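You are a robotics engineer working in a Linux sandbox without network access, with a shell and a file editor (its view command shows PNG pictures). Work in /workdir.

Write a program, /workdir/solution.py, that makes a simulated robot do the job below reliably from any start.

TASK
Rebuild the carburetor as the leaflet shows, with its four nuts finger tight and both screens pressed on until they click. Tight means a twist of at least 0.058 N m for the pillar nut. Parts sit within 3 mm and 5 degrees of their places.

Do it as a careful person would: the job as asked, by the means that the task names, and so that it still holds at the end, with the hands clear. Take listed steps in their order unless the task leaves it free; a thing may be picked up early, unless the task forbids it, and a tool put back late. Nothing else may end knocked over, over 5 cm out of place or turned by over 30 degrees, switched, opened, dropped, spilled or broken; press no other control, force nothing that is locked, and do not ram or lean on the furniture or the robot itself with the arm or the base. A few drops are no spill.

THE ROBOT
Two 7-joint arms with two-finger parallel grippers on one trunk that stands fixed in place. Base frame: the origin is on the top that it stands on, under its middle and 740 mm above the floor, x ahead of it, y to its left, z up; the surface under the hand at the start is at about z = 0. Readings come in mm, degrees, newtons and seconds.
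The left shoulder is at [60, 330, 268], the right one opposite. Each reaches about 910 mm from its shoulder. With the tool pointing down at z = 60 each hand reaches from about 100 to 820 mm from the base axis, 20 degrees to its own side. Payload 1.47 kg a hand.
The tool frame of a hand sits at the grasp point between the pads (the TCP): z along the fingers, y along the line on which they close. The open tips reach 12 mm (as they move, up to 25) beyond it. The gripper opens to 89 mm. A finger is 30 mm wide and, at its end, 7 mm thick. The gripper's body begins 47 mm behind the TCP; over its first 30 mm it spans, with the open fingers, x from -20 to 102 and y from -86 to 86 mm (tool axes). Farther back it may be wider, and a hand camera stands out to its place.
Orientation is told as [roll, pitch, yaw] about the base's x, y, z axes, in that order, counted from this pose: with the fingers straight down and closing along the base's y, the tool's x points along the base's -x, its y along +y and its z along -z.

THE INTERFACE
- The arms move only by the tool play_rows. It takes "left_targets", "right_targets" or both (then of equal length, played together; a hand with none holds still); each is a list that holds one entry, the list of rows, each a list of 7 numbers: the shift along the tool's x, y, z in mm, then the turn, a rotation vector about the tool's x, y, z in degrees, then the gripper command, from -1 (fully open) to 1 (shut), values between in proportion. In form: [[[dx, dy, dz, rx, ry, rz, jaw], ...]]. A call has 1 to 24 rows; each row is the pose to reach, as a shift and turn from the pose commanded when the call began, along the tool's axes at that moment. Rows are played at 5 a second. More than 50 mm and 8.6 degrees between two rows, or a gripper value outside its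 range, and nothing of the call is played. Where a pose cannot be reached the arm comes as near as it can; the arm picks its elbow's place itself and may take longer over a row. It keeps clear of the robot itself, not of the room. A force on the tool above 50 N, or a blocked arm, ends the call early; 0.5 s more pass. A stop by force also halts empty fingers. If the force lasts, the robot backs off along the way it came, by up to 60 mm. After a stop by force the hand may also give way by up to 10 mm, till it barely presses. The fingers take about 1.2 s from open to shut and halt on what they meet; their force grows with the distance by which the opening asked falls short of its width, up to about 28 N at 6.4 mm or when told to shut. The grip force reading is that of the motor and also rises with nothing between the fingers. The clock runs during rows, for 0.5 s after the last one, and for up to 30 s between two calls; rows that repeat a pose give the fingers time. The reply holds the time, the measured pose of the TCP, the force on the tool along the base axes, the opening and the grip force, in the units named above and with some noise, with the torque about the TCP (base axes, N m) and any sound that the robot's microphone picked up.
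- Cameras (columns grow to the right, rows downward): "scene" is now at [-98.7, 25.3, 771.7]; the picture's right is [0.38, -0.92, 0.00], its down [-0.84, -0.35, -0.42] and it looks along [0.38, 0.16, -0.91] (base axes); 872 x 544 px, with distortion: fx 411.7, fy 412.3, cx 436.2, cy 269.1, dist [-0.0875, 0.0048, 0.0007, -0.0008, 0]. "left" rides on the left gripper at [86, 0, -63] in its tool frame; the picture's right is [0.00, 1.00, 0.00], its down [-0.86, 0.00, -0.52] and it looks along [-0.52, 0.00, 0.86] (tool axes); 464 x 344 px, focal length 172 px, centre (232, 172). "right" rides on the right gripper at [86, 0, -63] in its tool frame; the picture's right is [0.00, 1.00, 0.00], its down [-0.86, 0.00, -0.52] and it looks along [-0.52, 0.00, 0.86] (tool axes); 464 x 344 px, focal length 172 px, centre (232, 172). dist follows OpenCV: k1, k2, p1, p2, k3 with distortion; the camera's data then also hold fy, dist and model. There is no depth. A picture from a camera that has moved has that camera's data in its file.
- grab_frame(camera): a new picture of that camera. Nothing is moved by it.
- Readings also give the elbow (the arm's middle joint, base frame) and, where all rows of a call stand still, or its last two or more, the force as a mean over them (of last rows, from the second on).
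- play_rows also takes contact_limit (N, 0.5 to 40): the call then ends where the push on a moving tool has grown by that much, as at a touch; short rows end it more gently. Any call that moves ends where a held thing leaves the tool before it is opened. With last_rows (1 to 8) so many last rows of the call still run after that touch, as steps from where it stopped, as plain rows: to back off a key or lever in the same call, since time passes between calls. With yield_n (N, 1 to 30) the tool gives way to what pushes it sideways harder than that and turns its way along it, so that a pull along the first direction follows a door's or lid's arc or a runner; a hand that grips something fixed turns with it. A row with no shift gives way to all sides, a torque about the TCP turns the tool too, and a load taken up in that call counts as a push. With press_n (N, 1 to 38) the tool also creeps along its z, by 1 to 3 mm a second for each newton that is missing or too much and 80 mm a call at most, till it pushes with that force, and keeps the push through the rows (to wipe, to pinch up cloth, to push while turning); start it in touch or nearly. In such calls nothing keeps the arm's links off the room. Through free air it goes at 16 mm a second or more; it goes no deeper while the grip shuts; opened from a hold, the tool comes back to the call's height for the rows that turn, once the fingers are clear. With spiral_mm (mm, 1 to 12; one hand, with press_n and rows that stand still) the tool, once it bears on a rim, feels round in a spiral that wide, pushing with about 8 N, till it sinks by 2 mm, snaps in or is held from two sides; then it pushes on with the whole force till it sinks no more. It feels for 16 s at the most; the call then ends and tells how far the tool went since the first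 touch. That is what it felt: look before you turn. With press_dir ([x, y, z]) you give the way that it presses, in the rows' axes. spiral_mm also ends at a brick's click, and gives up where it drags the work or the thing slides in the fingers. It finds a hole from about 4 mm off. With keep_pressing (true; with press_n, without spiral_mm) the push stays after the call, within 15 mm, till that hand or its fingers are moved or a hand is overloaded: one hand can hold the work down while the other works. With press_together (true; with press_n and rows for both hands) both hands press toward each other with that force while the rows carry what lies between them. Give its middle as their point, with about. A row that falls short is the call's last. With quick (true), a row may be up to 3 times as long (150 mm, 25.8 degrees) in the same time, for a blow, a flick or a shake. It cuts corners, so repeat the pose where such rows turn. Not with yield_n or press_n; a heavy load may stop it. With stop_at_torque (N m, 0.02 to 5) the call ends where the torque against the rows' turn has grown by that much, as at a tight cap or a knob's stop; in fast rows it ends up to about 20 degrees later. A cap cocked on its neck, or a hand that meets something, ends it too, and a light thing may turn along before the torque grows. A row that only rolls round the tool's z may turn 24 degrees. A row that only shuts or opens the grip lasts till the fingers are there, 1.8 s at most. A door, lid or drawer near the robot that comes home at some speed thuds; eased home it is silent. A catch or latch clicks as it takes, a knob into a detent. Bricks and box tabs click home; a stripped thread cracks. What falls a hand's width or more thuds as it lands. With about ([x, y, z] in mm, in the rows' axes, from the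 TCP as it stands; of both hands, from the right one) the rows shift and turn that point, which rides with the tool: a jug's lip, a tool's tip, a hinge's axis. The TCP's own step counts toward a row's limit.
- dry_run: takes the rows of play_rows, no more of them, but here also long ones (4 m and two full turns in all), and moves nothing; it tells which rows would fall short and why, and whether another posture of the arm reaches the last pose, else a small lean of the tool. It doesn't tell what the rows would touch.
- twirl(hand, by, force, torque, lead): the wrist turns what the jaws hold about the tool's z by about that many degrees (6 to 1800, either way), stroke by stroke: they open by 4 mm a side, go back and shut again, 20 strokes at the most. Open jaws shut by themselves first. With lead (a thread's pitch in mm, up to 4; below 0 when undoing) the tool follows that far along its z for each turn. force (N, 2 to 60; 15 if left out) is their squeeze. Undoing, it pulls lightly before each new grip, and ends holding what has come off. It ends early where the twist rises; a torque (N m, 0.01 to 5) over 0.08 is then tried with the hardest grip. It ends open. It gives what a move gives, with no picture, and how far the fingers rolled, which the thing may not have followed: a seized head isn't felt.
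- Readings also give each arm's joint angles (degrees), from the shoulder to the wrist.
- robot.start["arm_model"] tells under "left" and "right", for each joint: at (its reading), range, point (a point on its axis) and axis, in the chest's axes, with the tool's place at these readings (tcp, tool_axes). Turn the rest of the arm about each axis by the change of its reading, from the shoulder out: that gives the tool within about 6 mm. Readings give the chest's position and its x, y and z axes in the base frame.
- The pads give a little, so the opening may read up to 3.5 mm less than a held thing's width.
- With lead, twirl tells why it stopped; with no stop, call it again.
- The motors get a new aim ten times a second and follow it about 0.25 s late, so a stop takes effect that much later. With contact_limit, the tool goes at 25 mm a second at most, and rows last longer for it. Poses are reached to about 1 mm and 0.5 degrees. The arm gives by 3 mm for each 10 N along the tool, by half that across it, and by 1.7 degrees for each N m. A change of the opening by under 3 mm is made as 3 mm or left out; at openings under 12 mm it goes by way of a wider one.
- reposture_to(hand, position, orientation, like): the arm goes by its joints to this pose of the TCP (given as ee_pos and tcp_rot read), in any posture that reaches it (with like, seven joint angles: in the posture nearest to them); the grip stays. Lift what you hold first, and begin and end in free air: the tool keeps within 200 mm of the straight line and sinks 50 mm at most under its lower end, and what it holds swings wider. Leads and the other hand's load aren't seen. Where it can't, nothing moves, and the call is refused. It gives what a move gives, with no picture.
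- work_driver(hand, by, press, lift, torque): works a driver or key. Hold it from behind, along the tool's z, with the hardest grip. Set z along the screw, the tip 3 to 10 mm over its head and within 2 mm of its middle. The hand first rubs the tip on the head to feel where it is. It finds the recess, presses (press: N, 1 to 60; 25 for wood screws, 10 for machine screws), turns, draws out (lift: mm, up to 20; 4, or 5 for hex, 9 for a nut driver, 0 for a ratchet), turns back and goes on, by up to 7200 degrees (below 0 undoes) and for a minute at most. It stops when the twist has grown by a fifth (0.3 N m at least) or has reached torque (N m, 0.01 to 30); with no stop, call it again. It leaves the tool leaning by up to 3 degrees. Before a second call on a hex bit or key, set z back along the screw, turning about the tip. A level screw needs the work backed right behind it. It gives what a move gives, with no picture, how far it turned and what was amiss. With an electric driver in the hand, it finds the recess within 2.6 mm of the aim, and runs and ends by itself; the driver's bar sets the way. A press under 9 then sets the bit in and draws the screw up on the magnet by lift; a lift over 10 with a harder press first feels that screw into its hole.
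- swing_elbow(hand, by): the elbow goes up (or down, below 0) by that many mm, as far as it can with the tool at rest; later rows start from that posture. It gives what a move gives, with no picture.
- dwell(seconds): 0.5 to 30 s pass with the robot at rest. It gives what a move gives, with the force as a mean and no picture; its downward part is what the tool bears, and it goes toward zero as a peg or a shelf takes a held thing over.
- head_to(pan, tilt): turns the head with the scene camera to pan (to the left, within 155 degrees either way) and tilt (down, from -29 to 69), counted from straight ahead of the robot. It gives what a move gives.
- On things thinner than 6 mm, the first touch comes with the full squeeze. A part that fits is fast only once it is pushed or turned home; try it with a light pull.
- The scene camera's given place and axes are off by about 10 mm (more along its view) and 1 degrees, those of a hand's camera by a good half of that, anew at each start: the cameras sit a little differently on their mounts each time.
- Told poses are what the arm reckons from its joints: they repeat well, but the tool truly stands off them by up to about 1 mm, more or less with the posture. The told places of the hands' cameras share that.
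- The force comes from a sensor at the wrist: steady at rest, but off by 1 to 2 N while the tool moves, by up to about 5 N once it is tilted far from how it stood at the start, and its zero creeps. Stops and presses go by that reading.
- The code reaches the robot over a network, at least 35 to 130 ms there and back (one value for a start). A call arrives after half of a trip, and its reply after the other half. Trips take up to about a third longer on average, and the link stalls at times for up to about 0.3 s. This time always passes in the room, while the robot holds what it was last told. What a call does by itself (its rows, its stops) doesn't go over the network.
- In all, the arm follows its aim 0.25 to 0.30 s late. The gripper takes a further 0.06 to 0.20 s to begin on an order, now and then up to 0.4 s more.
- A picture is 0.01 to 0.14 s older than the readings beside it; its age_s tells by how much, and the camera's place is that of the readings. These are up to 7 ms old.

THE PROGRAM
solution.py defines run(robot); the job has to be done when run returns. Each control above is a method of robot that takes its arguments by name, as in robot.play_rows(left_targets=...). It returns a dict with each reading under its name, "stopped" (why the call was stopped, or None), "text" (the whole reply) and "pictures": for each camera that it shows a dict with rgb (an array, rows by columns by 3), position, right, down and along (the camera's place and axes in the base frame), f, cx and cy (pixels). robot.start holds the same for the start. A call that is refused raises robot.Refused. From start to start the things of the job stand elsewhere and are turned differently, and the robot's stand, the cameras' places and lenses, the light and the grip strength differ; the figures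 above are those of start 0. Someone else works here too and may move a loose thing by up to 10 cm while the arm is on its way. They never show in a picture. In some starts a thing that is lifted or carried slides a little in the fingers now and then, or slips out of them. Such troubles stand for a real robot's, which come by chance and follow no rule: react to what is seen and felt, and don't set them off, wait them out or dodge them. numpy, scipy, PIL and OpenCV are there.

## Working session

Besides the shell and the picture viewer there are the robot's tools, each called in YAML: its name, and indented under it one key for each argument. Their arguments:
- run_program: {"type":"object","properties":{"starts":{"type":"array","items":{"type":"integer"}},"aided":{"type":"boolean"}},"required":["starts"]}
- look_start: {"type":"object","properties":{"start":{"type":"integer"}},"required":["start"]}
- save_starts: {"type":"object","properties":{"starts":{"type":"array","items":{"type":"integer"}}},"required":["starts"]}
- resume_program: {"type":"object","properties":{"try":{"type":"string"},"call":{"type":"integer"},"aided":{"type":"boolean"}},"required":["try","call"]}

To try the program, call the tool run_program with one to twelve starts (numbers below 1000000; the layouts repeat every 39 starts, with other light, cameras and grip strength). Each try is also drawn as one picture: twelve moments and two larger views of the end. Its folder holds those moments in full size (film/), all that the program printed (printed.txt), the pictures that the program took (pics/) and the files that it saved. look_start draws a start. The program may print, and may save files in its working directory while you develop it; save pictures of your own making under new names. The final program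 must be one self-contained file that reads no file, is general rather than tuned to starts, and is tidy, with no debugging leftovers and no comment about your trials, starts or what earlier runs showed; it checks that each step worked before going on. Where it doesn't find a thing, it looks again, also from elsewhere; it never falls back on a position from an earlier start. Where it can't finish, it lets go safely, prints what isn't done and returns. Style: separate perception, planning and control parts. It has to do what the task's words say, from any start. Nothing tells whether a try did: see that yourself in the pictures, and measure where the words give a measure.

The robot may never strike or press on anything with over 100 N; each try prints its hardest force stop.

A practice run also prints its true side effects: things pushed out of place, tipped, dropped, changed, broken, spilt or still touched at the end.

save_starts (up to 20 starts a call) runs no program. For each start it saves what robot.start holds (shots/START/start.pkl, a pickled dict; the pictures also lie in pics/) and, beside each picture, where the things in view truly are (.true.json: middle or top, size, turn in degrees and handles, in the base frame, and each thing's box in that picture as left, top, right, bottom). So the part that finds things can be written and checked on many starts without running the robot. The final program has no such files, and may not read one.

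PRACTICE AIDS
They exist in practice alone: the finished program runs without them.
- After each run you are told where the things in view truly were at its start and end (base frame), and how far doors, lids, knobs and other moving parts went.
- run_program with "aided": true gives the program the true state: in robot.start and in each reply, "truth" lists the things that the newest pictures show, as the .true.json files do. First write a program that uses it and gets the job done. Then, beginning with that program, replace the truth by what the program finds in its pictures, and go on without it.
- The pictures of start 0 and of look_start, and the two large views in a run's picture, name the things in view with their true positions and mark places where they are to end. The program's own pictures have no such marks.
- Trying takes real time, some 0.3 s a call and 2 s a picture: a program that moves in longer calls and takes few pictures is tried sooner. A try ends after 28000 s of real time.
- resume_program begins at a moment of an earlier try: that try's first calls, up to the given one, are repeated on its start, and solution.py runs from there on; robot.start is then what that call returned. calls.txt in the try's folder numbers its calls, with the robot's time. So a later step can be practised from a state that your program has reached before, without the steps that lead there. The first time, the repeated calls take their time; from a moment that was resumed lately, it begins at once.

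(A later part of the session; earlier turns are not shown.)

```bash
cd /workdir/dev; cat p4_plan.py
```

```text
# ======================================================================================
# Planning
# ======================================================================================

def about_z(a):
    c, s, o = np.cos(a), np.sin(a), np.zeros_like(a)
    return np.stack([c, -s, o, s, c, o, o, o, o + 1], -1).reshape(*np.shape(a), 3, 3)


def about_y(a):
    c, s, o = np.cos(a), np.sin(a), np.zeros_like(a)
    return np.stack([c, o, s, o, o + 1, o, -s, o, c], -1).reshape(*np.shape(a), 3, 3)


def strain(margin, ample, least):
    """A cost that is 0 where a margin is ample, 1 where it is least and endless below that."""
    return np.where(margin < least, np.inf, (np.maximum(ample - margin, 0) / (ample - least)) ** 2)


class Chain:
    """The kinematics of a seven-joint arm whose joint axes are upright and level by turns."""

    def __init__(self, model, chest):
        points, axes = np.array(model["point"], float), unit(np.array(model["axis"], float))
        tool = pose_of(model["tcp"], np.array(model["tool_axes"]).T)
        for k in reversed(range(7)):
            undo = shift(*points[k]) @ turn(*(-model["at"][k] * axes[k])) @ shift(*-points[k])
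            points[k:], axes[k:], tool = carry(undo, points[k:]), axes[k:] @ undo[:3, :3].T, undo @ tool
        self.limits, self.signs = np.array(model["range"], float), np.sign(axes.sum(1))
        self.shoulder, self.tool_axes = points[0] + chest, tool[:3, :3]
        self.upper, self.fore, self.hand = points[3] - points[0], points[4] - points[3], tool[:3, 3] - points[4]

    def bones(self, postures):
        """The elbow, the forearm's knee, the wrist and the flange for each posture."""
        q = np.radians(postures * self.signs).T
        upper = about_z(q[0]) @ about_y(q[1]) @ about_z(q[2])
        fore = upper @ about_y(q[3])
        hand = fore @ about_z(q[4]) @ about_y(q[5])
        elbow = self.shoulder + upper @ self.upper
        wrist = elbow + fore @ self.fore
        return elbow, elbow + fore @ (self.fore * [1, 0, 0.3]), wrist, wrist + hand @ (self.hand * [1, 0, 0.2])

    def postures(self, pose):
        """Joint angles that bring the tool to a pose, for many angles of the last joint."""
        last = np.radians(np.arange(-171.0, 172, 3))
        hand = pose[:3, :3] @ self.tool_axes.T @ about_z(-last)
        to_wrist = pose[:3, 3] - hand @ self.hand - self.shoulder
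        upper, fore = np.linalg.norm(self.upper), np.linalg.norm(self.fore)
        found = []
        with np.errstate(invalid="ignore", divide="ignore"):
            bend = np.arccos(((to_wrist ** 2).sum(1) - upper ** 2 - fore ** 2) / (2 * upper * fore))
            bend += np.arctan2(*self.upper[::2]) - np.arctan2(*self.fore[::2])
            way, way_in_fore = unit(to_wrist), unit(self.upper @ about_y(bend) + self.fore)
            hinge = hand[:, :, 1]
            along = (way * hinge).sum(1, keepdims=True)
            first = unit(way - along * hinge)
            cosine = way_in_fore[:, 2:] / np.sqrt(1 - along ** 2)
            for side in (1, -1):
                z = cosine * first + side * np.sqrt(1 - cosine ** 2) * np.cross(hinge, first)
                y = unit(np.cross(z, way)) * np.sign(way_in_fore[:, :1])
                forearm = np.stack([np.cross(y, z), y, z], -1)
                u, w = forearm @ about_y(-bend), np.swapaxes(forearm, 1, 2) @ hand
                s = np.where(u[:, 2, 0] < 0, 1, -1)
                found.append(np.c_[np.arctan2(s * u[:, 1, 2], s * u[:, 0, 2]), s * np.arccos(u[:, 2, 2]),
                                   np.arctan2(s * u[:, 2, 1], -s * u[:, 2, 0]), bend,
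                                   np.arctan2(-w[:, 0, 1], w[:, 1, 1]), np.arctan2(-w[:, 2, 0], w[:, 2, 2]), last])
        found = np.degrees(np.vstack(found)) * self.signs
        return found[((found > self.limits[:, 0]) & (found < self.limits[:, 1])).all(1)]

    def awkwardness(self, postures):
        """A cost for joints near their limits, an outstretched arm and an elbow that hangs sideways."""
        elbow, _, wrist, _ = self.bones(postures)
        margins = np.minimum(postures - self.limits[:, 0], self.limits[:, 1] - postures)
        cost = 2 * strain(margins, np.array([20, 15, 15, 13, 15, 15, 30]), 3.5).sum(1)
        cost += 3 * strain(postures[:, 3], 55, 28) + 3 * strain(-np.abs(postures[:, 4]), -50, -100)
        normal = unit(np.cross(elbow - self.shoulder, wrist - self.shoulder))
        sag = np.degrees(np.arcsin(np.abs(normal[:, 2])))
        return np.where(elbow[:, 2] < self.shoulder[2] + 20, np.inf, cost + 4 * strain(-sag, 0, -45))

    def bearing(self, pose):
        return np.degrees(np.arctan2(*(pose[:2, 3] - self.shoulder[:2])[::-1]))

    def radius(self, pose):
        return np.linalg.norm(pose[:2, 3] - self.shoulder[:2])

    def place(self, radius, bearing, z):
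        return np.r_[self.shoulder[:2] + carry(turn(z=bearing), (radius, 0, 0))[:2], z]


WORK_REACH = np.array([300, 410])


class Room:
    """Where things are, and what the arms must keep clear of."""

    def __init__(self, chains, body):
        pole = [Drum(52, 0, 60), Box((-60, -27, 0), (30, 27, 340)), Box((-160, -35, 300), (10, 35, 850))]
        column = [Drum(64, 0, 15), Drum(54, 0, 200), Drum(62, 200, 330)]
        self.pole = Thing(Shape(pole), np.eye(4))
        self.columns = {chain: Thing(Shape(column), shift(*chain.shoulder[:2])) for chain in chains}
        self.idle_arms = {chain: Thing(Shape([Drum(128, 205, 620)]), shift(*chain.shoulder[:2])) for chain in chains}
        self.body = Thing(BODY_BLOCK, body)
        wall, next_station = Box((385, -2000, 0), (500, 2000, 1000)), Box((-90, -1400, 0), (400, -560, 190))
        self.bench = Thing(Shape([wall, next_station, Box((-90, -620, 0), (400, -415, 75))]), raised(body, -DECK))
        self.leaflet = Thing(Shape([Box((0, -300, 0), (60, 300, 320))]), body @ shift(215, 0, -DECK) @ LEAFLET_LEAN)
        self.things = []

    def count(self, kind):
        return sum(thing.kind is kind for thing in self.things)

    def work_area(self):
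        """The middle of the place where the parts are laid out."""
        return self.body.pose[:2, 3] + (30, 15)

    def screens(self):
        """Boxes that hide what lies behind them, each with the way into its frame."""
        corners = [(-50, -72), (90, -72), (90, 72), (-50, 72), (-50, -72)]
        body = [Box((*a, -14), (*b, 0)) for a, b in zip(corners, corners[1:])]
        body += [Box((-50, -72, -16), (90, 72, -14)), Box((-30, -72, -DECK), (80, 72, -16))]
        return [*((inverse(self.body.pose), box) for box in body), (np.eye(4), Box((-40, -25, 0), (28, 25, 330))),
                *((inverse(column.pose), Box((-45, -45, 0), (45, 45, 300))) for column in self.columns.values())]

    def is_bench(self, points):
        """Which level places a loose part may lie on."""
        places = points * [1, 1, 0] + [0, 0, 10]
        local, behind = carry(inverse(self.body.pose), places), carry(LEAFLET_LEAN @ inverse(self.leaflet.pose), places)
        free = (local[..., 1] > -405) & (local[..., 0] < 360) & (points[..., 0] > 15)
        free &= (np.abs(local[..., 0] - 15) > 66) | (np.abs(local[..., 1]) > 86)
        free &= (behind[..., 0] < 0) | (np.abs(behind[..., 1]) > 208)
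        for thing in [self.pole, *self.columns.values()]:
            free &= thing.distance(places) > 6
        return free

    def bench_cells(self, middle, reach):
        """Places spread over the bench within a reach, or two, of a middle, at the height of a small part."""
        cells = Chart(middle - reach, middle + reach, 25).points(25).reshape(-1, 3)
        return cells[self.is_bench(cells) & (np.abs(cells[:, :2] - middle) <= reach).all(1)]

    def robot_itself(self, chain):
        return [self.pole, *self.columns.values(), *(idle for c, idle in self.idle_arms.items() if c is not chain)]

    def hand_cost(self, chain, poses, skin, ample=14.0, least=0.3, leave_out=None):
        """For each pose of a hand with that skin, a cost for the things that it comes near."""
        points = carry(poses, skin)
        cost = np.where(points[..., 2].min(1) < max(least, 0.6), np.inf, 0.0)
        itself = self.robot_itself(chain)
        for thing in [*itself, self.body, self.bench, self.leaflet, *self.things]:
            near = (thing.distance(poses[:, :3, 3]) < 165 + ample) & (cost < np.inf)
            if near.any() and thing is not leave_out:
                local = carry(inverse(thing.pose), points[near])
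                near_points = np.linalg.norm(local, axis=-1) < thing.shape.span + ample + 8
                room = np.full(near_points.shape, np.inf)
                for solid in thing.shape.solids:
                    room[near_points] = solid.distance(local[near_points])
                    cost[near] += 3 * strain(room.min(1) - 8 * (thing in itself), ample, least)
        return cost

    def cramped(self, chain, poses, skin):
        """Which poses leave the hand too little room for moving fast."""
        return self.hand_cost(chain, np.asarray(poses), skin, 15, 14) == np.inf

    def arm_cost(self, chain, postures, pose):
        """For each posture, a cost for what the arm's links come near, its own shoulder included."""
        bones = np.array(chain.bones(postures))
        points = np.concatenate([bones[:-1] + share * np.diff(bones, axis=0) for share in (0.25, 0.5, 0.75, 1)])
        others = [thing for thing in self.robot_itself(chain) if thing is not self.columns[chain]]
        room = np.min([thing.distance(points) for thing in [*others, self.body, self.bench, self.leaflet]], axis=(0, 1))
        room = np.minimum(room, points[..., 2].min(0) - 25)
        housing = chain.shoulder + about_z(np.radians(postures[:, 0] * chain.signs[0])) @ [0, 78 * chain.signs[0], 0]
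        balls = [(bones[2], 50), (bones[3], 42), (carry(pose, (0, 0, -110)), 55), (carry(pose, (80, 0, -80)), 30)]
        own = [self.columns[chain].distance(middle) - radius for middle, radius in balls[:2]]
        own += [np.linalg.norm(middle - housing, axis=1) - 52 - radius for middle, radius in balls]
        return 3 * strain(room, 110, 55) + 3 * strain(np.min(own, axis=0), 35, 2)

    def best_posture(self, chain, pose):
        """The best posture for a pose and its cost, which is endless if there is none."""
        postures = chain.postures(pose)
        cost = chain.awkwardness(postures)
        postures, cost = postures[cost < np.inf], cost[cost < np.inf]
        if not len(postures):
            return None, np.inf
        cost += self.arm_cost(chain, postures, pose)
        return postures[cost.argmin()], cost.min()


def effort(a, b, pitch, angle):
    """How many steps of that length or angle lead from one pose to another."""
    return max(np.linalg.norm(b[:3, 3] - a[:3, 3]) / pitch, np.linalg.norm(rotation_vector(b @ inverse(a))) / angle)


TALLEST_PART = 52.0


def plan_way(room, chain, start, posture, goal, goal_posture, skin, low=False):
    """Poses that swing round the arm's foot to a goal and rise where something is in the way.

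    The hand turns the way that its last joint allows. A low way stays near the bench for as long as it can.
    """
    sweep = wrap(chain.bearing(goal) - chain.bearing(start))
    swing = sweep - chain.signs[6] * ((0 if goal_posture is None else goal_posture[6]) - posture[6])
    swing += wrap(heading(goal) - heading(start) - swing)
    unswung, radii, heights = turn(z=-swing) @ goal, (chain.radius(start), chain.radius(goal)), (start[2, 3], goal[2, 3])
    best = np.inf, None

    def height(share):
        from_top = share if heights[0] > heights[1] else 1 - share
        return min(heights) + (not low) * np.ptp(heights) * (1 - from_top ** 2)

    for detour, bulge in enumerate((0, 70, -70, 140, -140)):
        if best[0] <= 2 + detour:
            break
        length = np.hypot(abs(radii[1] - radii[0]) + 2 * abs(bulge), np.radians(sweep) * max(radii))
        shares = np.linspace(0, 1, 2 + int(max(length / 22, abs(swing) / 15, effort(start, unswung, np.inf, 12))))
        way = np.array([pose_of(
            chain.place(np.interp(s, (0, 1), radii) + bulge * np.sin(np.pi * s), chain.bearing(start) + s * sweep, height(s)),
            (turn(z=s * swing) @ between(start, unswung, s))[:3, :3]) for s in shares])
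        way[:, 2, 3] += np.maximum(TALLEST_PART + 6 - carry(way, skin)[..., 2].min(1), 0)
        blocked = np.arange(len(way))
        while len(blocked) and way[:, 2, 3].max() < 400:
            blocked = blocked[room.cramped(chain, way[blocked], skin)]
            way[blocked, 2, 3] += 18
        ticks = np.arange(len(way))
        way[:, 2, 3] = (way[:, 2, 3] - 35 * np.maximum(np.abs(ticks - ticks[:, None]) - 1, 0)).max(1)
        cost = max(min(room.best_posture(chain, pose)[1], 30) for pose in way[::2])
        cost += 50 * len(blocked) + detour + max(way[:, 2, 3].max() - max(*heights, 220), 0) / 40
        best = min(best, (cost, way), key=lambda pair: pair[0])
    return [*best[1], goal]


def thinned(way, count):
    return [way[k] for k in np.unique(np.linspace(0, len(way) - 1, count).round().astype(int))]


LOOKING_GAP = 30.0


def viewpoint(room, chain, pose):
    """The posture in which the hand can look from a pose, or None."""
    posture, cost = room.best_posture(chain, pose)
    return posture if cost < 2 and room.hand_cost(chain, pose[None], hand_skin(LOOKING_GAP), 40, 16)[0] < np.inf else None


def plan_calibration(room, chain):
    """Poses, with their postures, that show the body to a hand's camera from well apart."""
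    middle, stops = room.body.pose @ shift(20), []
    for swing, along, aside, height in ((-120, -30, 0, 72), (-60, -10, 50, 95), (0, -40, -50, 80),
                                        (60, 10, -20, 110), (120, -35, 45, 75)):
        pose = hand_at(*middle[:2, 3], DECK + height, chain.bearing(middle) + swing) @ shift(along, aside)
        for outward in (0, 20, -20, 40, -40):
            moved = nudged(pose, np.r_[outward * unit(middle[:2, 3] - chain.shoulder[:2]), 0, 0, 0, 0])
            posture = viewpoint(room, chain, moved)
            if posture is not None:
                stops.append((moved, posture))
                break
    return stops


def plan_survey(room, chains, view, cells, need, height=185.0, most=28):
    """For each arm, poses and postures that together show the cells with the needed pixels a square mm."""
    if not len(cells):
        return {chain: [] for chain in chains}
    low, high = cells.min(0) - 60, cells.max(0) + 61
    places = [(x, y) for x in np.arange(max(low[0], 140), max(high[0], 141), 60) for y in np.arange(low[1], high[1], 60)]
    poses = [hand_at(x, y, height, yaw) for x, y in places for yaw in range(0, 360, 45)]
    walls = [room.body, room.pole, *room.columns.values()]
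    gains = np.zeros((len(poses), len(cells)), np.float32)
    for pose, gain in zip(poses, gains):
        camera = pose @ CAMERA_MOUNT
        points, way = carry(inverse(camera), cells), unit(camera[:3, 3] - cells)
        uv = view.pixels(points)
        seen = np.flatnonzero(((uv > 25) & (uv < view.size - 25)).all(1) & (way[:, 2] > 0.66))
        rays = (cells[seen] + way[seen] * np.array([15, 40, 70, 100, 130, 170])[:, None, None]).reshape(-1, 3)
        seen = seen[np.min([wall.distance(rays) for wall in walls], axis=0).reshape(6, -1).min(0) > 3]
        gain[seen] = np.minimum(view.focal[0] ** 2 * (camera[2, 3] - cells[seen, 2]) / points[seen, 2] ** 3, need / 2.2)
    need, tours, worth = np.full(len(cells), need, np.float32), {chain: [] for chain in chains}, None
    while sum(map(len, tours.values())) < most:
        if worth is None:
            worth = np.minimum(gains, need).sum(1)
        k = worth.argmax()
        if worth[k] < max(0.3, 0.004 * len(cells)):
            break
        for chain in sorted(chains, key=lambda c: np.linalg.norm(poses[k][:2, 3] - c.shoulder[:2])):
            posture = viewpoint(room, chain, poses[k])
            if posture is not None and abs(posture[6]) < 140:
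                tours[chain].append((poses[k], posture))
                need, worth = np.maximum(need - gains[k], 0), None
                break
        gains[k] = 0
        if worth is not None:
            worth[k] = 0
    return tours


def in_short_order(stops, pose, posture):
    """The stops in an order that wastes little travel."""
    def length(order):
        way = [(pose, posture), *order]
        return sum(max(apart(a, b) / ROW_SHIFT, abs(p[6] - q[6]) / ROW_TURN) for (a, p), (b, q) in zip(way, way[1:]))

    while True:
        turned = [stops[:i] + stops[i:j][::-1] + stops[j:] for j in range(len(stops) + 1) for i in range(j - 1)]
        best = min(turned, key=length, default=stops)
        if length(best) > length(stops) - 0.1:
            return stops
        stops = best


@dataclass(frozen=True)
class Hold:
    """How a kind of part is held. Heights count from its foot."""
    width: float          # between the pads
    zone: tuple           # the heights between which the pads can bear on it
    tips: float           # the height of the fingertips when it is held from above
    yaws: tuple = tuple(range(0, 360, 15))
    floor: float = 0.0    # the fingertips must stay above this
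    along: float = 0.0
    squeeze: float = 99.0
    narrowest: float = 0.0  # the least width, where it depends on how the part lies

    def fits(self, gap):
        return (self.narrowest or self.width) - 5.5 < gap < self.width + 2.5


HOLDS = {CHOKE: Hold(37.5, (1, 25), 13),
         BOOSTER: Hold(37.5, (1, 23), 12, (0, 15, 30, 150, 165, 180, 195, 210, 330, 345)),
         EMULSION: Hold(10, (34, 48), 32),
         JET: Hold(8, (15, 28), 16),
         FLOAT: Hold(28, (3, 23), 14, (0, 180)),
         SPRING: Hold(15, (1, 20), 10.5),
         PLUNGER: Hold(10.6, (26, 36), 26.5, floor=12),
         COVER: Hold(22, (7, 23), 9, (0, 180), floor=6, along=21),
         TRUMPET: Hold(48.5, (33, 36), 22, floor=5),
         NUT: Hold(12, (5, 46), 35, tuple(range(0, 360, 60))),
         SCREEN: Hold(56, (1, 11), 2.5, squeeze=4.5)}
FALLEN_HOLDS = {**HOLDS,
                BOOSTER: Hold(46, (1, 23), 12, narrowest=37.5),
                FLOAT: Hold(66, (3, 22), 14),
                NUT: Hold(13.8, (20, 46), 35, narrowest=12)}
SPARE_GAP = 13.0


@dataclass(frozen=True, eq=False)
class Seat:
    """Where a part goes on the body. The heights are those of its foot."""
    kind: Kind
    at: tuple
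    home: float
    enters: float = 0.0   # where it meets the rim, or the studs
    hover: float = STUD_TOP + 9
    yaw: float = 0.0
    proud: float = 0.0    # how far over its home it stays until it is fastened

    @property
    def rests(self):
        return self.home + self.proud

    @property
    def let_go(self):
        """The height at which the hand lets go: where the part rests, or where the fingertips come near the body."""
        return max(self.rests, 1.5 - HOLDS[self.kind].tips)

    @property
    def bottoms_out(self):
        return self.let_go == self.rests

    @property
    def deepest(self):
        """The height down to which the hand feels its way."""
        return self.let_go - 2.5 * self.bottoms_out

    @property
    def deep_enough(self):
        return self.let_go + (3.5 if self.bottoms_out else 2)

    def pose(self, body, z):
        return body @ shift(*self.at, z) @ turn(z=self.yaw)


FEELING_PATTERN = [np.eye(4), *(turn(z=a) @ shift(r) @ turn(z=-a) for r, angles in (
    (1.2, (0, 180, 60, 240, 120, 300)), (2.3, range(15, 360, 36))) for a in angles)]
BELL_TOP = COVER_THICK + 36
DOME_TOP = BELL_TOP + 17
NUT_HEIGHT = 49.0
FINGER_TIGHT = 0.1    # N m
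STEPS = [[Seat(CHOKE, at, -51) for at in BARRELS],
         [Seat(BOOSTER, at, -25) for at in BARRELS],
         [Seat(EMULSION, at, -49) for at in MAIN_WELLS],
         [Seat(JET, at, -29) for at in IDLE_WELLS],
         [Seat(FLOAT, CHAMBER, -35, yaw=90)],
         [Seat(SPRING, PUMP_WELL, -44)],
         [Seat(PLUNGER, PUMP_WELL, -24)],
         [Seat(COVER, (0, 0), 0, STUD_TOP, STUD_TOP + 14)],
         [Seat(TRUMPET, at, COVER_THICK, STUD_TOP, 33) for at in BARRELS],
         [Seat(NUT, at, COVER_THICK + FLANGE_THICK, STUD_TOP, 40, proud=5) for at in STUDS],
         [Seat(SCREEN, at, BELL_TOP - 8, BELL_TOP, 66, proud=1) for at in BARRELS]]


@dataclass(eq=False)
class Transfer:
    """One way to take a part from where it is to a goal."""
    cost: float
    chain: Chain
    part: Thing
    hold: Hold
    grip: np.ndarray      # the tool's pose in the part's frame
    pick_posture: np.ndarray
    goal: np.ndarray      # the part's pose at the end
    goal_posture: np.ndarray

    @property
    def grasp(self):
        return self.part.pose @ self.grip

    @property
    def end(self):
        return self.goal @ self.grip


def grips_from_above(hold):
    """Poses of the tool in a part's frame, each with a cost."""
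    return [(hand_at(hold.along, 0, hold.tips + tip_reach(hold.width), yaw), 0.0) for yaw in hold.yaws]


def slanted_grips(hold, yaws, slants, rests):
    """Grips that lean round the closing axis and keep the fingertips off the bench in each resting pose."""
    line = np.arange(hold.zone[0], hold.zone[1] + 0.1, 0.5)
    across, up = (grid.ravel() for grid in np.meshgrid(np.arange(-20, 20.1, 1), np.arange(-8, hold.zone[1] + 14, 1)))
    grips = []
    for yaw in yaws:
        for slant in slants:
            axes = hand_at(hold.along, 0, 0, yaw) @ turn(y=slant)
            tips = carry(shift(hold.along) @ turn(z=yaw), np.c_[across, 0 * up, up])
            corners = tips + np.array([-15.5, 15.5])[:, None, None] * axes[:3, 0]
            clear = (corners[..., 2].min(0) > hold.floor + 1.5) | (hold.floor == 0)
            for rest in rests:
                clear &= (carry(rest, corners)[..., 2].min(0) > 1.4) & ((rest @ axes)[2, 2] < -0.3)
            on_pad = (np.c_[0 * line + hold.along, 0 * line, line] - tips[:, None]) @ axes[:3, :3]
            bears = (np.abs(on_pad[..., 0]) < 14) & (on_pad[..., 2] < -1) & (on_pad[..., 2] > -24)
            length = bears.sum(1) / 2
            margin = np.minimum(15 - np.abs(on_pad[..., 0]), -on_pad[..., 2]).max(1)
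            cost = 2 * strain(length, min(10, np.ptp(line)), 1.5) + 2 * strain(margin, 7, 1.2) + abs(slant) / 40
            cost = np.where(clear, cost - up / 100 + np.abs(across) / 100, np.inf)
            for side in (across < -6, np.abs(across) <= 6, across > 6):
                k = np.where(side, cost, np.inf).argmin()
                if side[k] and cost[k] < np.inf:
                    grips.append((pose_of(tips[k], axes[:3, :3]) @ shift(z=-tip_reach(hold.width)), cost[k] + 0.5))
    return grips


def plan_transfers(room, chains, part, hold, grips, goals, most=24):
    """The ways to take a part to one of some poses, best first. chains gives a cost for the use of each arm."""
    skin, known, found = hand_skin(hold.width + SPARE_GAP), {}, []

    def reach(chain, pose, back):
        key = chain, (pose.round(2) + 0.0).tobytes()
        if key not in known:
            posture, cost = room.best_posture(chain, pose)
            if cost < np.inf:
                corridor = np.array([pose @ shift(z=-d) for d in (0, back / 2, back)])
                cost += room.hand_cost(chain, corridor, skin, leave_out=part).max()
            if cost < np.inf:
                cost += room.best_posture(chain, corridor[-1])[1] / 2
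            known[key] = posture, cost
        return known[key]

    for chain, extra in chains.items():
        picks = [(grip, cost, *reach(chain, part.pose @ grip, 80)) for grip, cost in grips]
        for grip, grip_cost, posture, cost in sorted(picks, key=lambda pick: pick[1] + pick[3])[:most]:
            for goal, goal_cost in goals if cost < np.inf else ():
                end_posture, end_cost = reach(chain, goal @ grip, 40)
                if end_cost < np.inf:
                    total = extra + grip_cost + cost + goal_cost + end_cost + abs(end_posture[6] - posture[6]) / 240
                    found.append(Transfer(total, chain, part, hold, grip, posture, goal, end_posture))
    return sorted(found, key=lambda transfer: transfer.cost)


def free_spots(room, part, near, count=4):
    """Open places on the bench, each with a cost, where a part can be put down and taken again from above."""
    cells = room.bench_cells(room.body.pose[:2, 3] + (0, 20), np.array([210, 380])) * [1, 1, 0] + [0, 0, 5]
    others = [room.body, room.pole, room.leaflet, room.bench, *(thing for thing in room.things if thing is not part)]
    free = np.min([thing.distance(cells) - 45 * (thing.kind is None) for thing in others], axis=0) - part.shape.radius
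    radii = np.array([np.linalg.norm(cells[:, :2] - chain.shoulder[:2], axis=1) for chain in room.columns])
    cost = 4 * strain(free, 45, 4) + 3 * strain(radii.min(0), 290, 230) + 3 * strain(-radii.min(0), -560, -660)
    cost += np.linalg.norm(cells[:, :2] - near, axis=1) / 200
    spots = []
    while len(spots) < count and cost.min() < np.inf:
        k = cost.argmin()
        spots.append((shift(*cells[k, :2]), cost[k]))
        cost[np.linalg.norm(cells - cells[k], axis=1) < 90] = np.inf
    return spots


def open_goals(room, part, rest, near=None):
    """Poses, each with a cost, in which a part can be put down to rest like that."""
    spots = free_spots(room, part, part.pose[:2, 3] if near is None else near)
    return [(spot @ turn(z=yaw) @ rest, cost) for spot, cost in spots for yaw in range(0, 360, 45)]


def plan_move_aside(room, chains, part):
    """The ways to take an upright part that can't be had from above to an open spot."""
    hold = HOLDS[part.kind]
    grips = slanted_grips(hold, hold.yaws, (0, 15, -15, 28, -28, 40, -40), [np.eye(4)])
    return plan_transfers(room, chains, part, hold, grips, open_goals(room, part, shift(-hold.along)), 8)


def plan_righting(room, chains, part):
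    """The ways to stand up a part that lies on its side, or to lay down one that stands on its head."""
    hold, on_side = FALLEN_HOLDS[part.kind], lean(part.pose) > 45
    rest = np.eye(4) if on_side else part.shape.resting(*part.kind.falls[0])
    lying = part.pose if on_side else rest
    across = lying[:3, :3].T @ np.cross(UP, lying[:3, 2])
    yaws = np.degrees(np.arctan2(across[1], across[0])) + np.array([90, -90])
    slants = np.outer((1, -1), np.array([28, 36, 45, 54, 62]) + 90 * (not on_side)).ravel()
    grips = slanted_grips(hold, yaws, slants, [part.pose, rest])
    return plan_transfers(room, chains, part, hold, grips, open_goals(room, part, rest), 8)
```

```bash
cd /workdir/dev; cat p5_arm.py p6_crew.py
```

```text
# ======================================================================================
# Control
# ======================================================================================

ROW_SHIFT, ROW_TURN, ROWS_A_CALL = 48.0, 7.4, 24


class Setback(Exception):
    """A step did not work as it should."""


class Lost(Setback):
    """A part is no longer where it was thought to be."""

    def __init__(self, part, near, what):
        super().__init__(f"the {part.kind.name} {what}")
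        self.part, self.near = part, np.array(near[:2])


@dataclass
class Load:
    """A part between the fingers."""
    part: Thing
    pose: np.ndarray      # in the tool frame
    width: float


class Arm:
    """One arm with its gripper and its camera."""

    def __init__(self, robot, side):
        self.robot, self.side = robot, side
        self.chain = Chain(robot.start["arm_model"][side], np.array(robot.start["chest position"], float))
        self.mount, self.white, self.load = CAMERA_MOUNT, np.zeros(3), None
        self.read(robot.start)
        self.jaw = 1 - 2 * min(self.gap / FULL_GAP, 1.0)

    def read(self, reply, ordered=None):
        """Takes in a reply. The measured pose scatters round the commanded one, so that is only eased toward it."""
        reading = {name: np.array(reply[f"{self.side}_{name}"], float)
                   for name in ("ee_pos", "tcp_rot", "ft_force", "ft_torque", "finger_gap", "joint angles")}
        axes = Rotation.from_euler("xyz", reading["tcp_rot"], degrees=True).as_matrix()
        self.pose = pose_of(reading["ee_pos"], axes) @ HAND_DOWN
        on_track = ordered is not None and not reply["stopped"] and effort(ordered, self.pose, 3, 1.5) < 1
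        self.commanded = between(ordered, self.pose, 0.3) if on_track else self.pose
        self.force, self.torque = reading["ft_force"], reading["ft_torque"]
        self.gap, self.posture = float(reading["finger_gap"]), reading["joint angles"]
        return reply

    def order(self, control, **arguments):
        try:
            return control(**arguments)
        except self.robot.Refused as refusal:
            raise Setback(f"the {self.side} arm refused: {refusal}") from refusal

    def rows(self, poses):
        steps = [inverse(self.commanded) @ pose for pose in poses]
        return {f"{self.side}_targets": [[[*map(float, np.r_[step[:3, 3], rotation_vector(step)]), float(self.jaw)]
                                          for step in steps]]}

    def play(self, poses, **options):
        reply = self.read(self.order(self.robot.play_rows, **self.rows(poses), **options), poses[-1])
        if self.load and (self.gap < self.load.width - 5 or "left the tool" in (reply["stopped"] or "")):
            load, self.load = self.load, None
            raise Lost(load.part, (self.pose @ load.pose)[:3, 3], "slipped out of the fingers")
        return reply

    def skin(self, gap=None):
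        """Points all over the hand, at any opening up to the given one, and over what it holds."""
        skin = hand_skin(round(self.gap))
        if gap is not None:
            skin = np.vstack([skin, hand_skin(round(gap))])
        return np.vstack([skin, carry(self.load.pose, self.load.part.shape.bounds.skin(12))]) if self.load else skin

    def follow(self, corners, pace=1.0, gap=None, **options):
        """Moves through corner poses, easing in and out. Returns why it was stopped, if it was."""
        if gap is not None:
            self.jaw = 1 - 2 * min(gap / FULL_GAP, 1.0)
        corners = [self.commanded, *corners]
        marks = np.cumsum([0] + [effort(a, b, ROW_SHIFT * pace, ROW_TURN) + 1e-6 for a, b in zip(corners, corners[1:])])
        calls = int(np.ceil(marks[-1] / (ROWS_A_CALL - 4)))
        count = int(np.ceil(marks[-1] / calls)) + (3 if marks[-1] > 0.3 else 1)
        strides = np.minimum(np.minimum((np.arange(count) + 1) / 2, ((count - np.arange(count)) / 3) ** 2), 1)
        for call in range(calls):
            at = marks[-1] * (call + np.cumsum(strides) / strides.sum()) / calls
            legs = np.clip(np.searchsorted(marks, at) - 1, 0, len(corners) - 2)
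            poses = [between(corners[k], corners[k + 1], (s - marks[k]) / (marks[k + 1] - marks[k]))
                     for k, s in zip(legs, at)]
            if effort(self.commanded, poses[0], ROW_SHIFT, ROW_TURN) > 1:
                raise Setback(f"the {self.side} arm fell short on its way")
            stopped = self.play(poses, **options)["stopped"]
            if stopped:
                return stopped
        return None

    def move(self, *corners, within=3.0, **options):
        """Moves through free air to the last of some poses."""
        for way in (corners, corners[-1:]):
            stopped = self.follow(way, **options)
            if stopped:
                raise Setback(f"the {self.side} arm was stopped: {stopped}")
            if effort(self.pose, corners[-1], within, max(1.0, within / 2)) < 1:
                return
            if effort(self.pose, corners[-1], 40, 15) > 1:
                break
        if effort(self.pose, corners[-1], max(within, 3.0), 2.0) > 1:
            note("short", self.pose[:3, 3] - corners[-1][:3, 3], rotation_vector(self.pose @ inverse(corners[-1])), self.posture)
            raise Setback(f"the {self.side} arm fell short of its aim")

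    def rise(self, by, pace=0.4):
        self.move(raised(self.commanded, by), pace=pace)

    def set_gap(self, gap):
        self.jaw = 1 - 2 * np.clip(gap / FULL_GAP, 0, 1)
        self.play([self.commanded])

    def let_go(self, spare=9.0):
        width, self.load = self.load.width, None
        self.set_gap(width + spare)

    def feel(self, *corners, limit=4.0, pace=0.04):
        """Moves slowly through some poses. Returns whether a touch ended it."""
        return self.follow(corners, pace, contact_limit=limit) is not None

    def twirl(self, by, torque):
        """Turns a nut clockwise. Returns whether the twist rose to that torque."""
        self.load = None
        reply = self.read(self.order(self.robot.twirl, hand=self.side, by=by, force=15, torque=torque, lead=0.8))
        self.jaw = 1 - 2 * self.gap / FULL_GAP
        note("  twirl", reply["text"][reply["text"].find("fingers rolled"):].replace("\n", " | ")[:200])
        return "rose to the torque" in (reply["stopped"] or "")

    def press(self, force):
        """Pushes along the fingers with that force. Returns whether something was heard to snap home."""
        return bool(self.play([self.commanded] * 8, press_n=force).get("heard"))

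    def reaches(self, *poses):
        try:
            text = self.robot.dry_run(**self.rows(poses))["text"]
        except self.robot.Refused:
            return False
        if "every row is in reach" not in text:
            note("  dry run:", text.replace("\n", " | ")[:230])
        return "every row is in reach" in text

    def look(self, screens=()):
        picture = self.robot.grab_frame(camera=self.side)["pictures"][self.side]
        told = np.array([picture["right"], picture["down"], picture["along"]], float).T
        tool = pose_of(self.pose[:3, 3], Rotation.from_matrix(told @ CAMERA_MOUNT[:3, :3].T).as_matrix())
        view = View(picture, tool @ self.mount, tool, self.gap)
        view.white, view.screens = self.white, [*view.screens, *screens]
        return view


class Crew:
    """Moves the two arms about the room, one at a time, and looks for things with their cameras."""

    def __init__(self, robot):
        self.robot, self.working = robot, None
        self.arms = [Arm(robot, side) for side in ("left", "right")]
        self.room = Room([arm.chain for arm in self.arms], self.find_body())
        self.hands, self.misses = [], []

    def find_body(self):
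        """The body's rough pose, from the first pictures or else from others of the head."""
        def spot(picture):
            axes = np.array([picture["right"], picture["down"], picture["along"]], float).T
            return spot_body(View(picture, pose_of(picture["position"], axes)))

        spots = [spot(picture) for picture in self.robot.start["pictures"].values()]
        for pan in (0, 35, -35, 70):
            if max(score for _, score in spots) > 0.75:
                break
            self.robot.head_to(pan=pan, tilt=60)
            spots.append(spot(self.robot.grab_frame(camera="scene")["pictures"]["scene"]))
        pose, score = max(spots, key=lambda spot: spot[1])
        if score < 0.55:
            raise Setback("the carburetor's body is nowhere to be seen")
        return shift(*pose[:2, 3], DECK) @ turn(z=heading(pose))

    def call(self, arm):
        """Makes room for an arm by parking the other one."""
        if self.working is not arm:
            self.park(*[other for other in self.arms if other is not arm])
            self.working = arm

    def park(self, arm):
        """Swings an arm out to its own side."""
        bearing = 65 * np.sign(arm.chain.shoulder[1])
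        yaw = bearing + np.clip(wrap(heading(arm.pose) - arm.chain.bearing(arm.pose)), -100, 100)
        pose = hand_at(*arm.chain.place(440, bearing, 320), yaw)
        self.steer(arm, pose, self.room.best_posture(arm.chain, pose)[0], within=30)

    def travel(self, arm, goal, posture, gap=None, within=3.0):
        self.call(arm)
        self.steer(arm, goal, posture, gap, within)

    def steer(self, arm, goal, posture, gap=None, within=3.0):
        """Takes a hand round all things to a goal, slowly where it starts or ends among them."""
        way = plan_way(self.room, arm.chain, arm.pose, arm.posture, goal, posture, arm.skin(gap), low=bool(arm.load))
        tight_start, tight_end = self.room.cramped(arm.chain, [arm.pose, goal], arm.skin(gap))
        if tight_start:
            arm.move(way[0], pace=0.3)
        arm.move(*way[:len(way) - tight_end], within=min(within, 2) if tight_end else within, gap=gap,
                 pace=0.6 if arm.load else 1.0)
        if tight_end and arm.feel(goal, pace=1.0):
            raise Setback(f"the {arm.side} hand met something on its way down")

    def look(self, arm):
        return arm.look(self.room.screens())

    def look_from(self, arm, stops):
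        """Views from some poses, or from as near to them as the hand gets."""
        views = []
        for pose, posture in in_short_order(stops, arm.pose, arm.posture):
            try:
                self.travel(arm, pose, posture, LOOKING_GAP, within=15)
            except Setback as setback:
                print(f"Setback: {setback}.")
            views.append(self.look(arm))
        return views

    def plan_views(self, cells, need, height=185.0):
        lens = View(self.robot.start["pictures"]["left"], np.eye(4))
        return plan_survey(self.room, [arm.chain for arm in self.hands], lens, cells, need, height)

    def look_at(self, cells, need, heights=(185.0,)):
        """Views that show some places with the needed detail, from the lowest height that gives several."""
        for height in heights:
            tours = self.plan_views(cells, need, height)
            if sum(map(len, tours.values())) > 1:
                break
        arms = sorted(self.hands, key=lambda arm: arm is not self.working)
        return [view for arm in arms for view in self.look_from(arm, tours[arm.chain])]

    def survey(self):
        """Calibrates the hands' cameras on the body and finds all things round it."""
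        room, views = self.room, []
        stops = {arm: plan_calibration(room, arm.chain) for arm in self.arms}
        self.hands = [arm for arm in self.arms if len(stops[arm]) >= 4]
        middle = room.work_area()
        tours = self.plan_views(room.bench_cells(middle, WORK_REACH), 1.3)
        for arm in self.hands:
            close = self.look_from(arm, stops[arm])
            arm.mount, room.body.pose, fit = calibrate(close, room.body.pose)
            arm.white[:] = deck_white(close, room.body.pose)
            note("calibrated", arm.side, len(close), fit, room.body.pose[:2, 3], heading(room.body.pose), len(tours[arm.chain]))
            views += close + self.look_from(arm, tours[arm.chain])
        room.leaflet = Thing(LEAFLET, find_leaflet(views, room.body.pose))
        room.things = take_stock(views, middle - WORK_REACH - 30, middle + WORK_REACH + 30, room.is_bench)
        note("found", len(room.things))
        for kind in PARTS:
            while room.count(kind) < kind.count and self.follow_up(kind, views, middle, WORK_REACH, []):
                pass

    def seek(self, kind, near):
        """Looks for one more part of a kind, in ever wider circles round a place."""
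        room, views, tried = self.room, [], []
        for middle, reach in ((near, 110), (near, 250), (room.work_area(), WORK_REACH + 70)):
            views += self.look_at(room.bench_cells(middle, reach), 1.1)
            if self.follow_up(kind, views, middle, reach, tried):
                return
        raise Setback(f"a {kind.name} is nowhere to be seen")

    def follow_up(self, kind, views, middle, reach, tried):
        """Looks closely where some views hint at a part of a kind. Returns whether that found one."""
        def doubt(at):
            return sum(other is kind and np.hypot(*(at - place)) < 10 for other, place in self.misses)

        room, found = self.room, []
        if kind is EMULSION and (racked := in_rack(views, room.things)):
            room.things.append(racked[0])
            return True
        known = [room.body, room.leaflet, *room.things]
        hints = suspects(views, middle - reach - 40, middle + reach + 40, room.is_bench, kind, known)
        hints = [(score - 0.1 * doubt(at), at) for score, at in hints if all(np.hypot(*(at - other)) > 12 for other in tried)]
        for _, at in sorted(hints, key=lambda hint: -hint[0])[:3]:
            tried.append(at)
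            close = self.look_at(np.array([[*at, kind.level / 2]]), 3.3, (85.0, 130.0, 185.0))
            score, part = recognise(close or best_views(views, (*at, 10)), kind, at, known)
            found.append((score - 0.03 * doubt(at), part))
            if found[-1][0] > 0.42:
                break
        score, part = max(found, key=lambda fit: fit[0], default=(0.0, None))
        if score < (0.3 if kind in (JET, SPRING) else 0.36):
            return False
        note("FOUND", kind.name, part.middle, round(lean(part.pose)), score)
        room.things.append(part)
        return True
```

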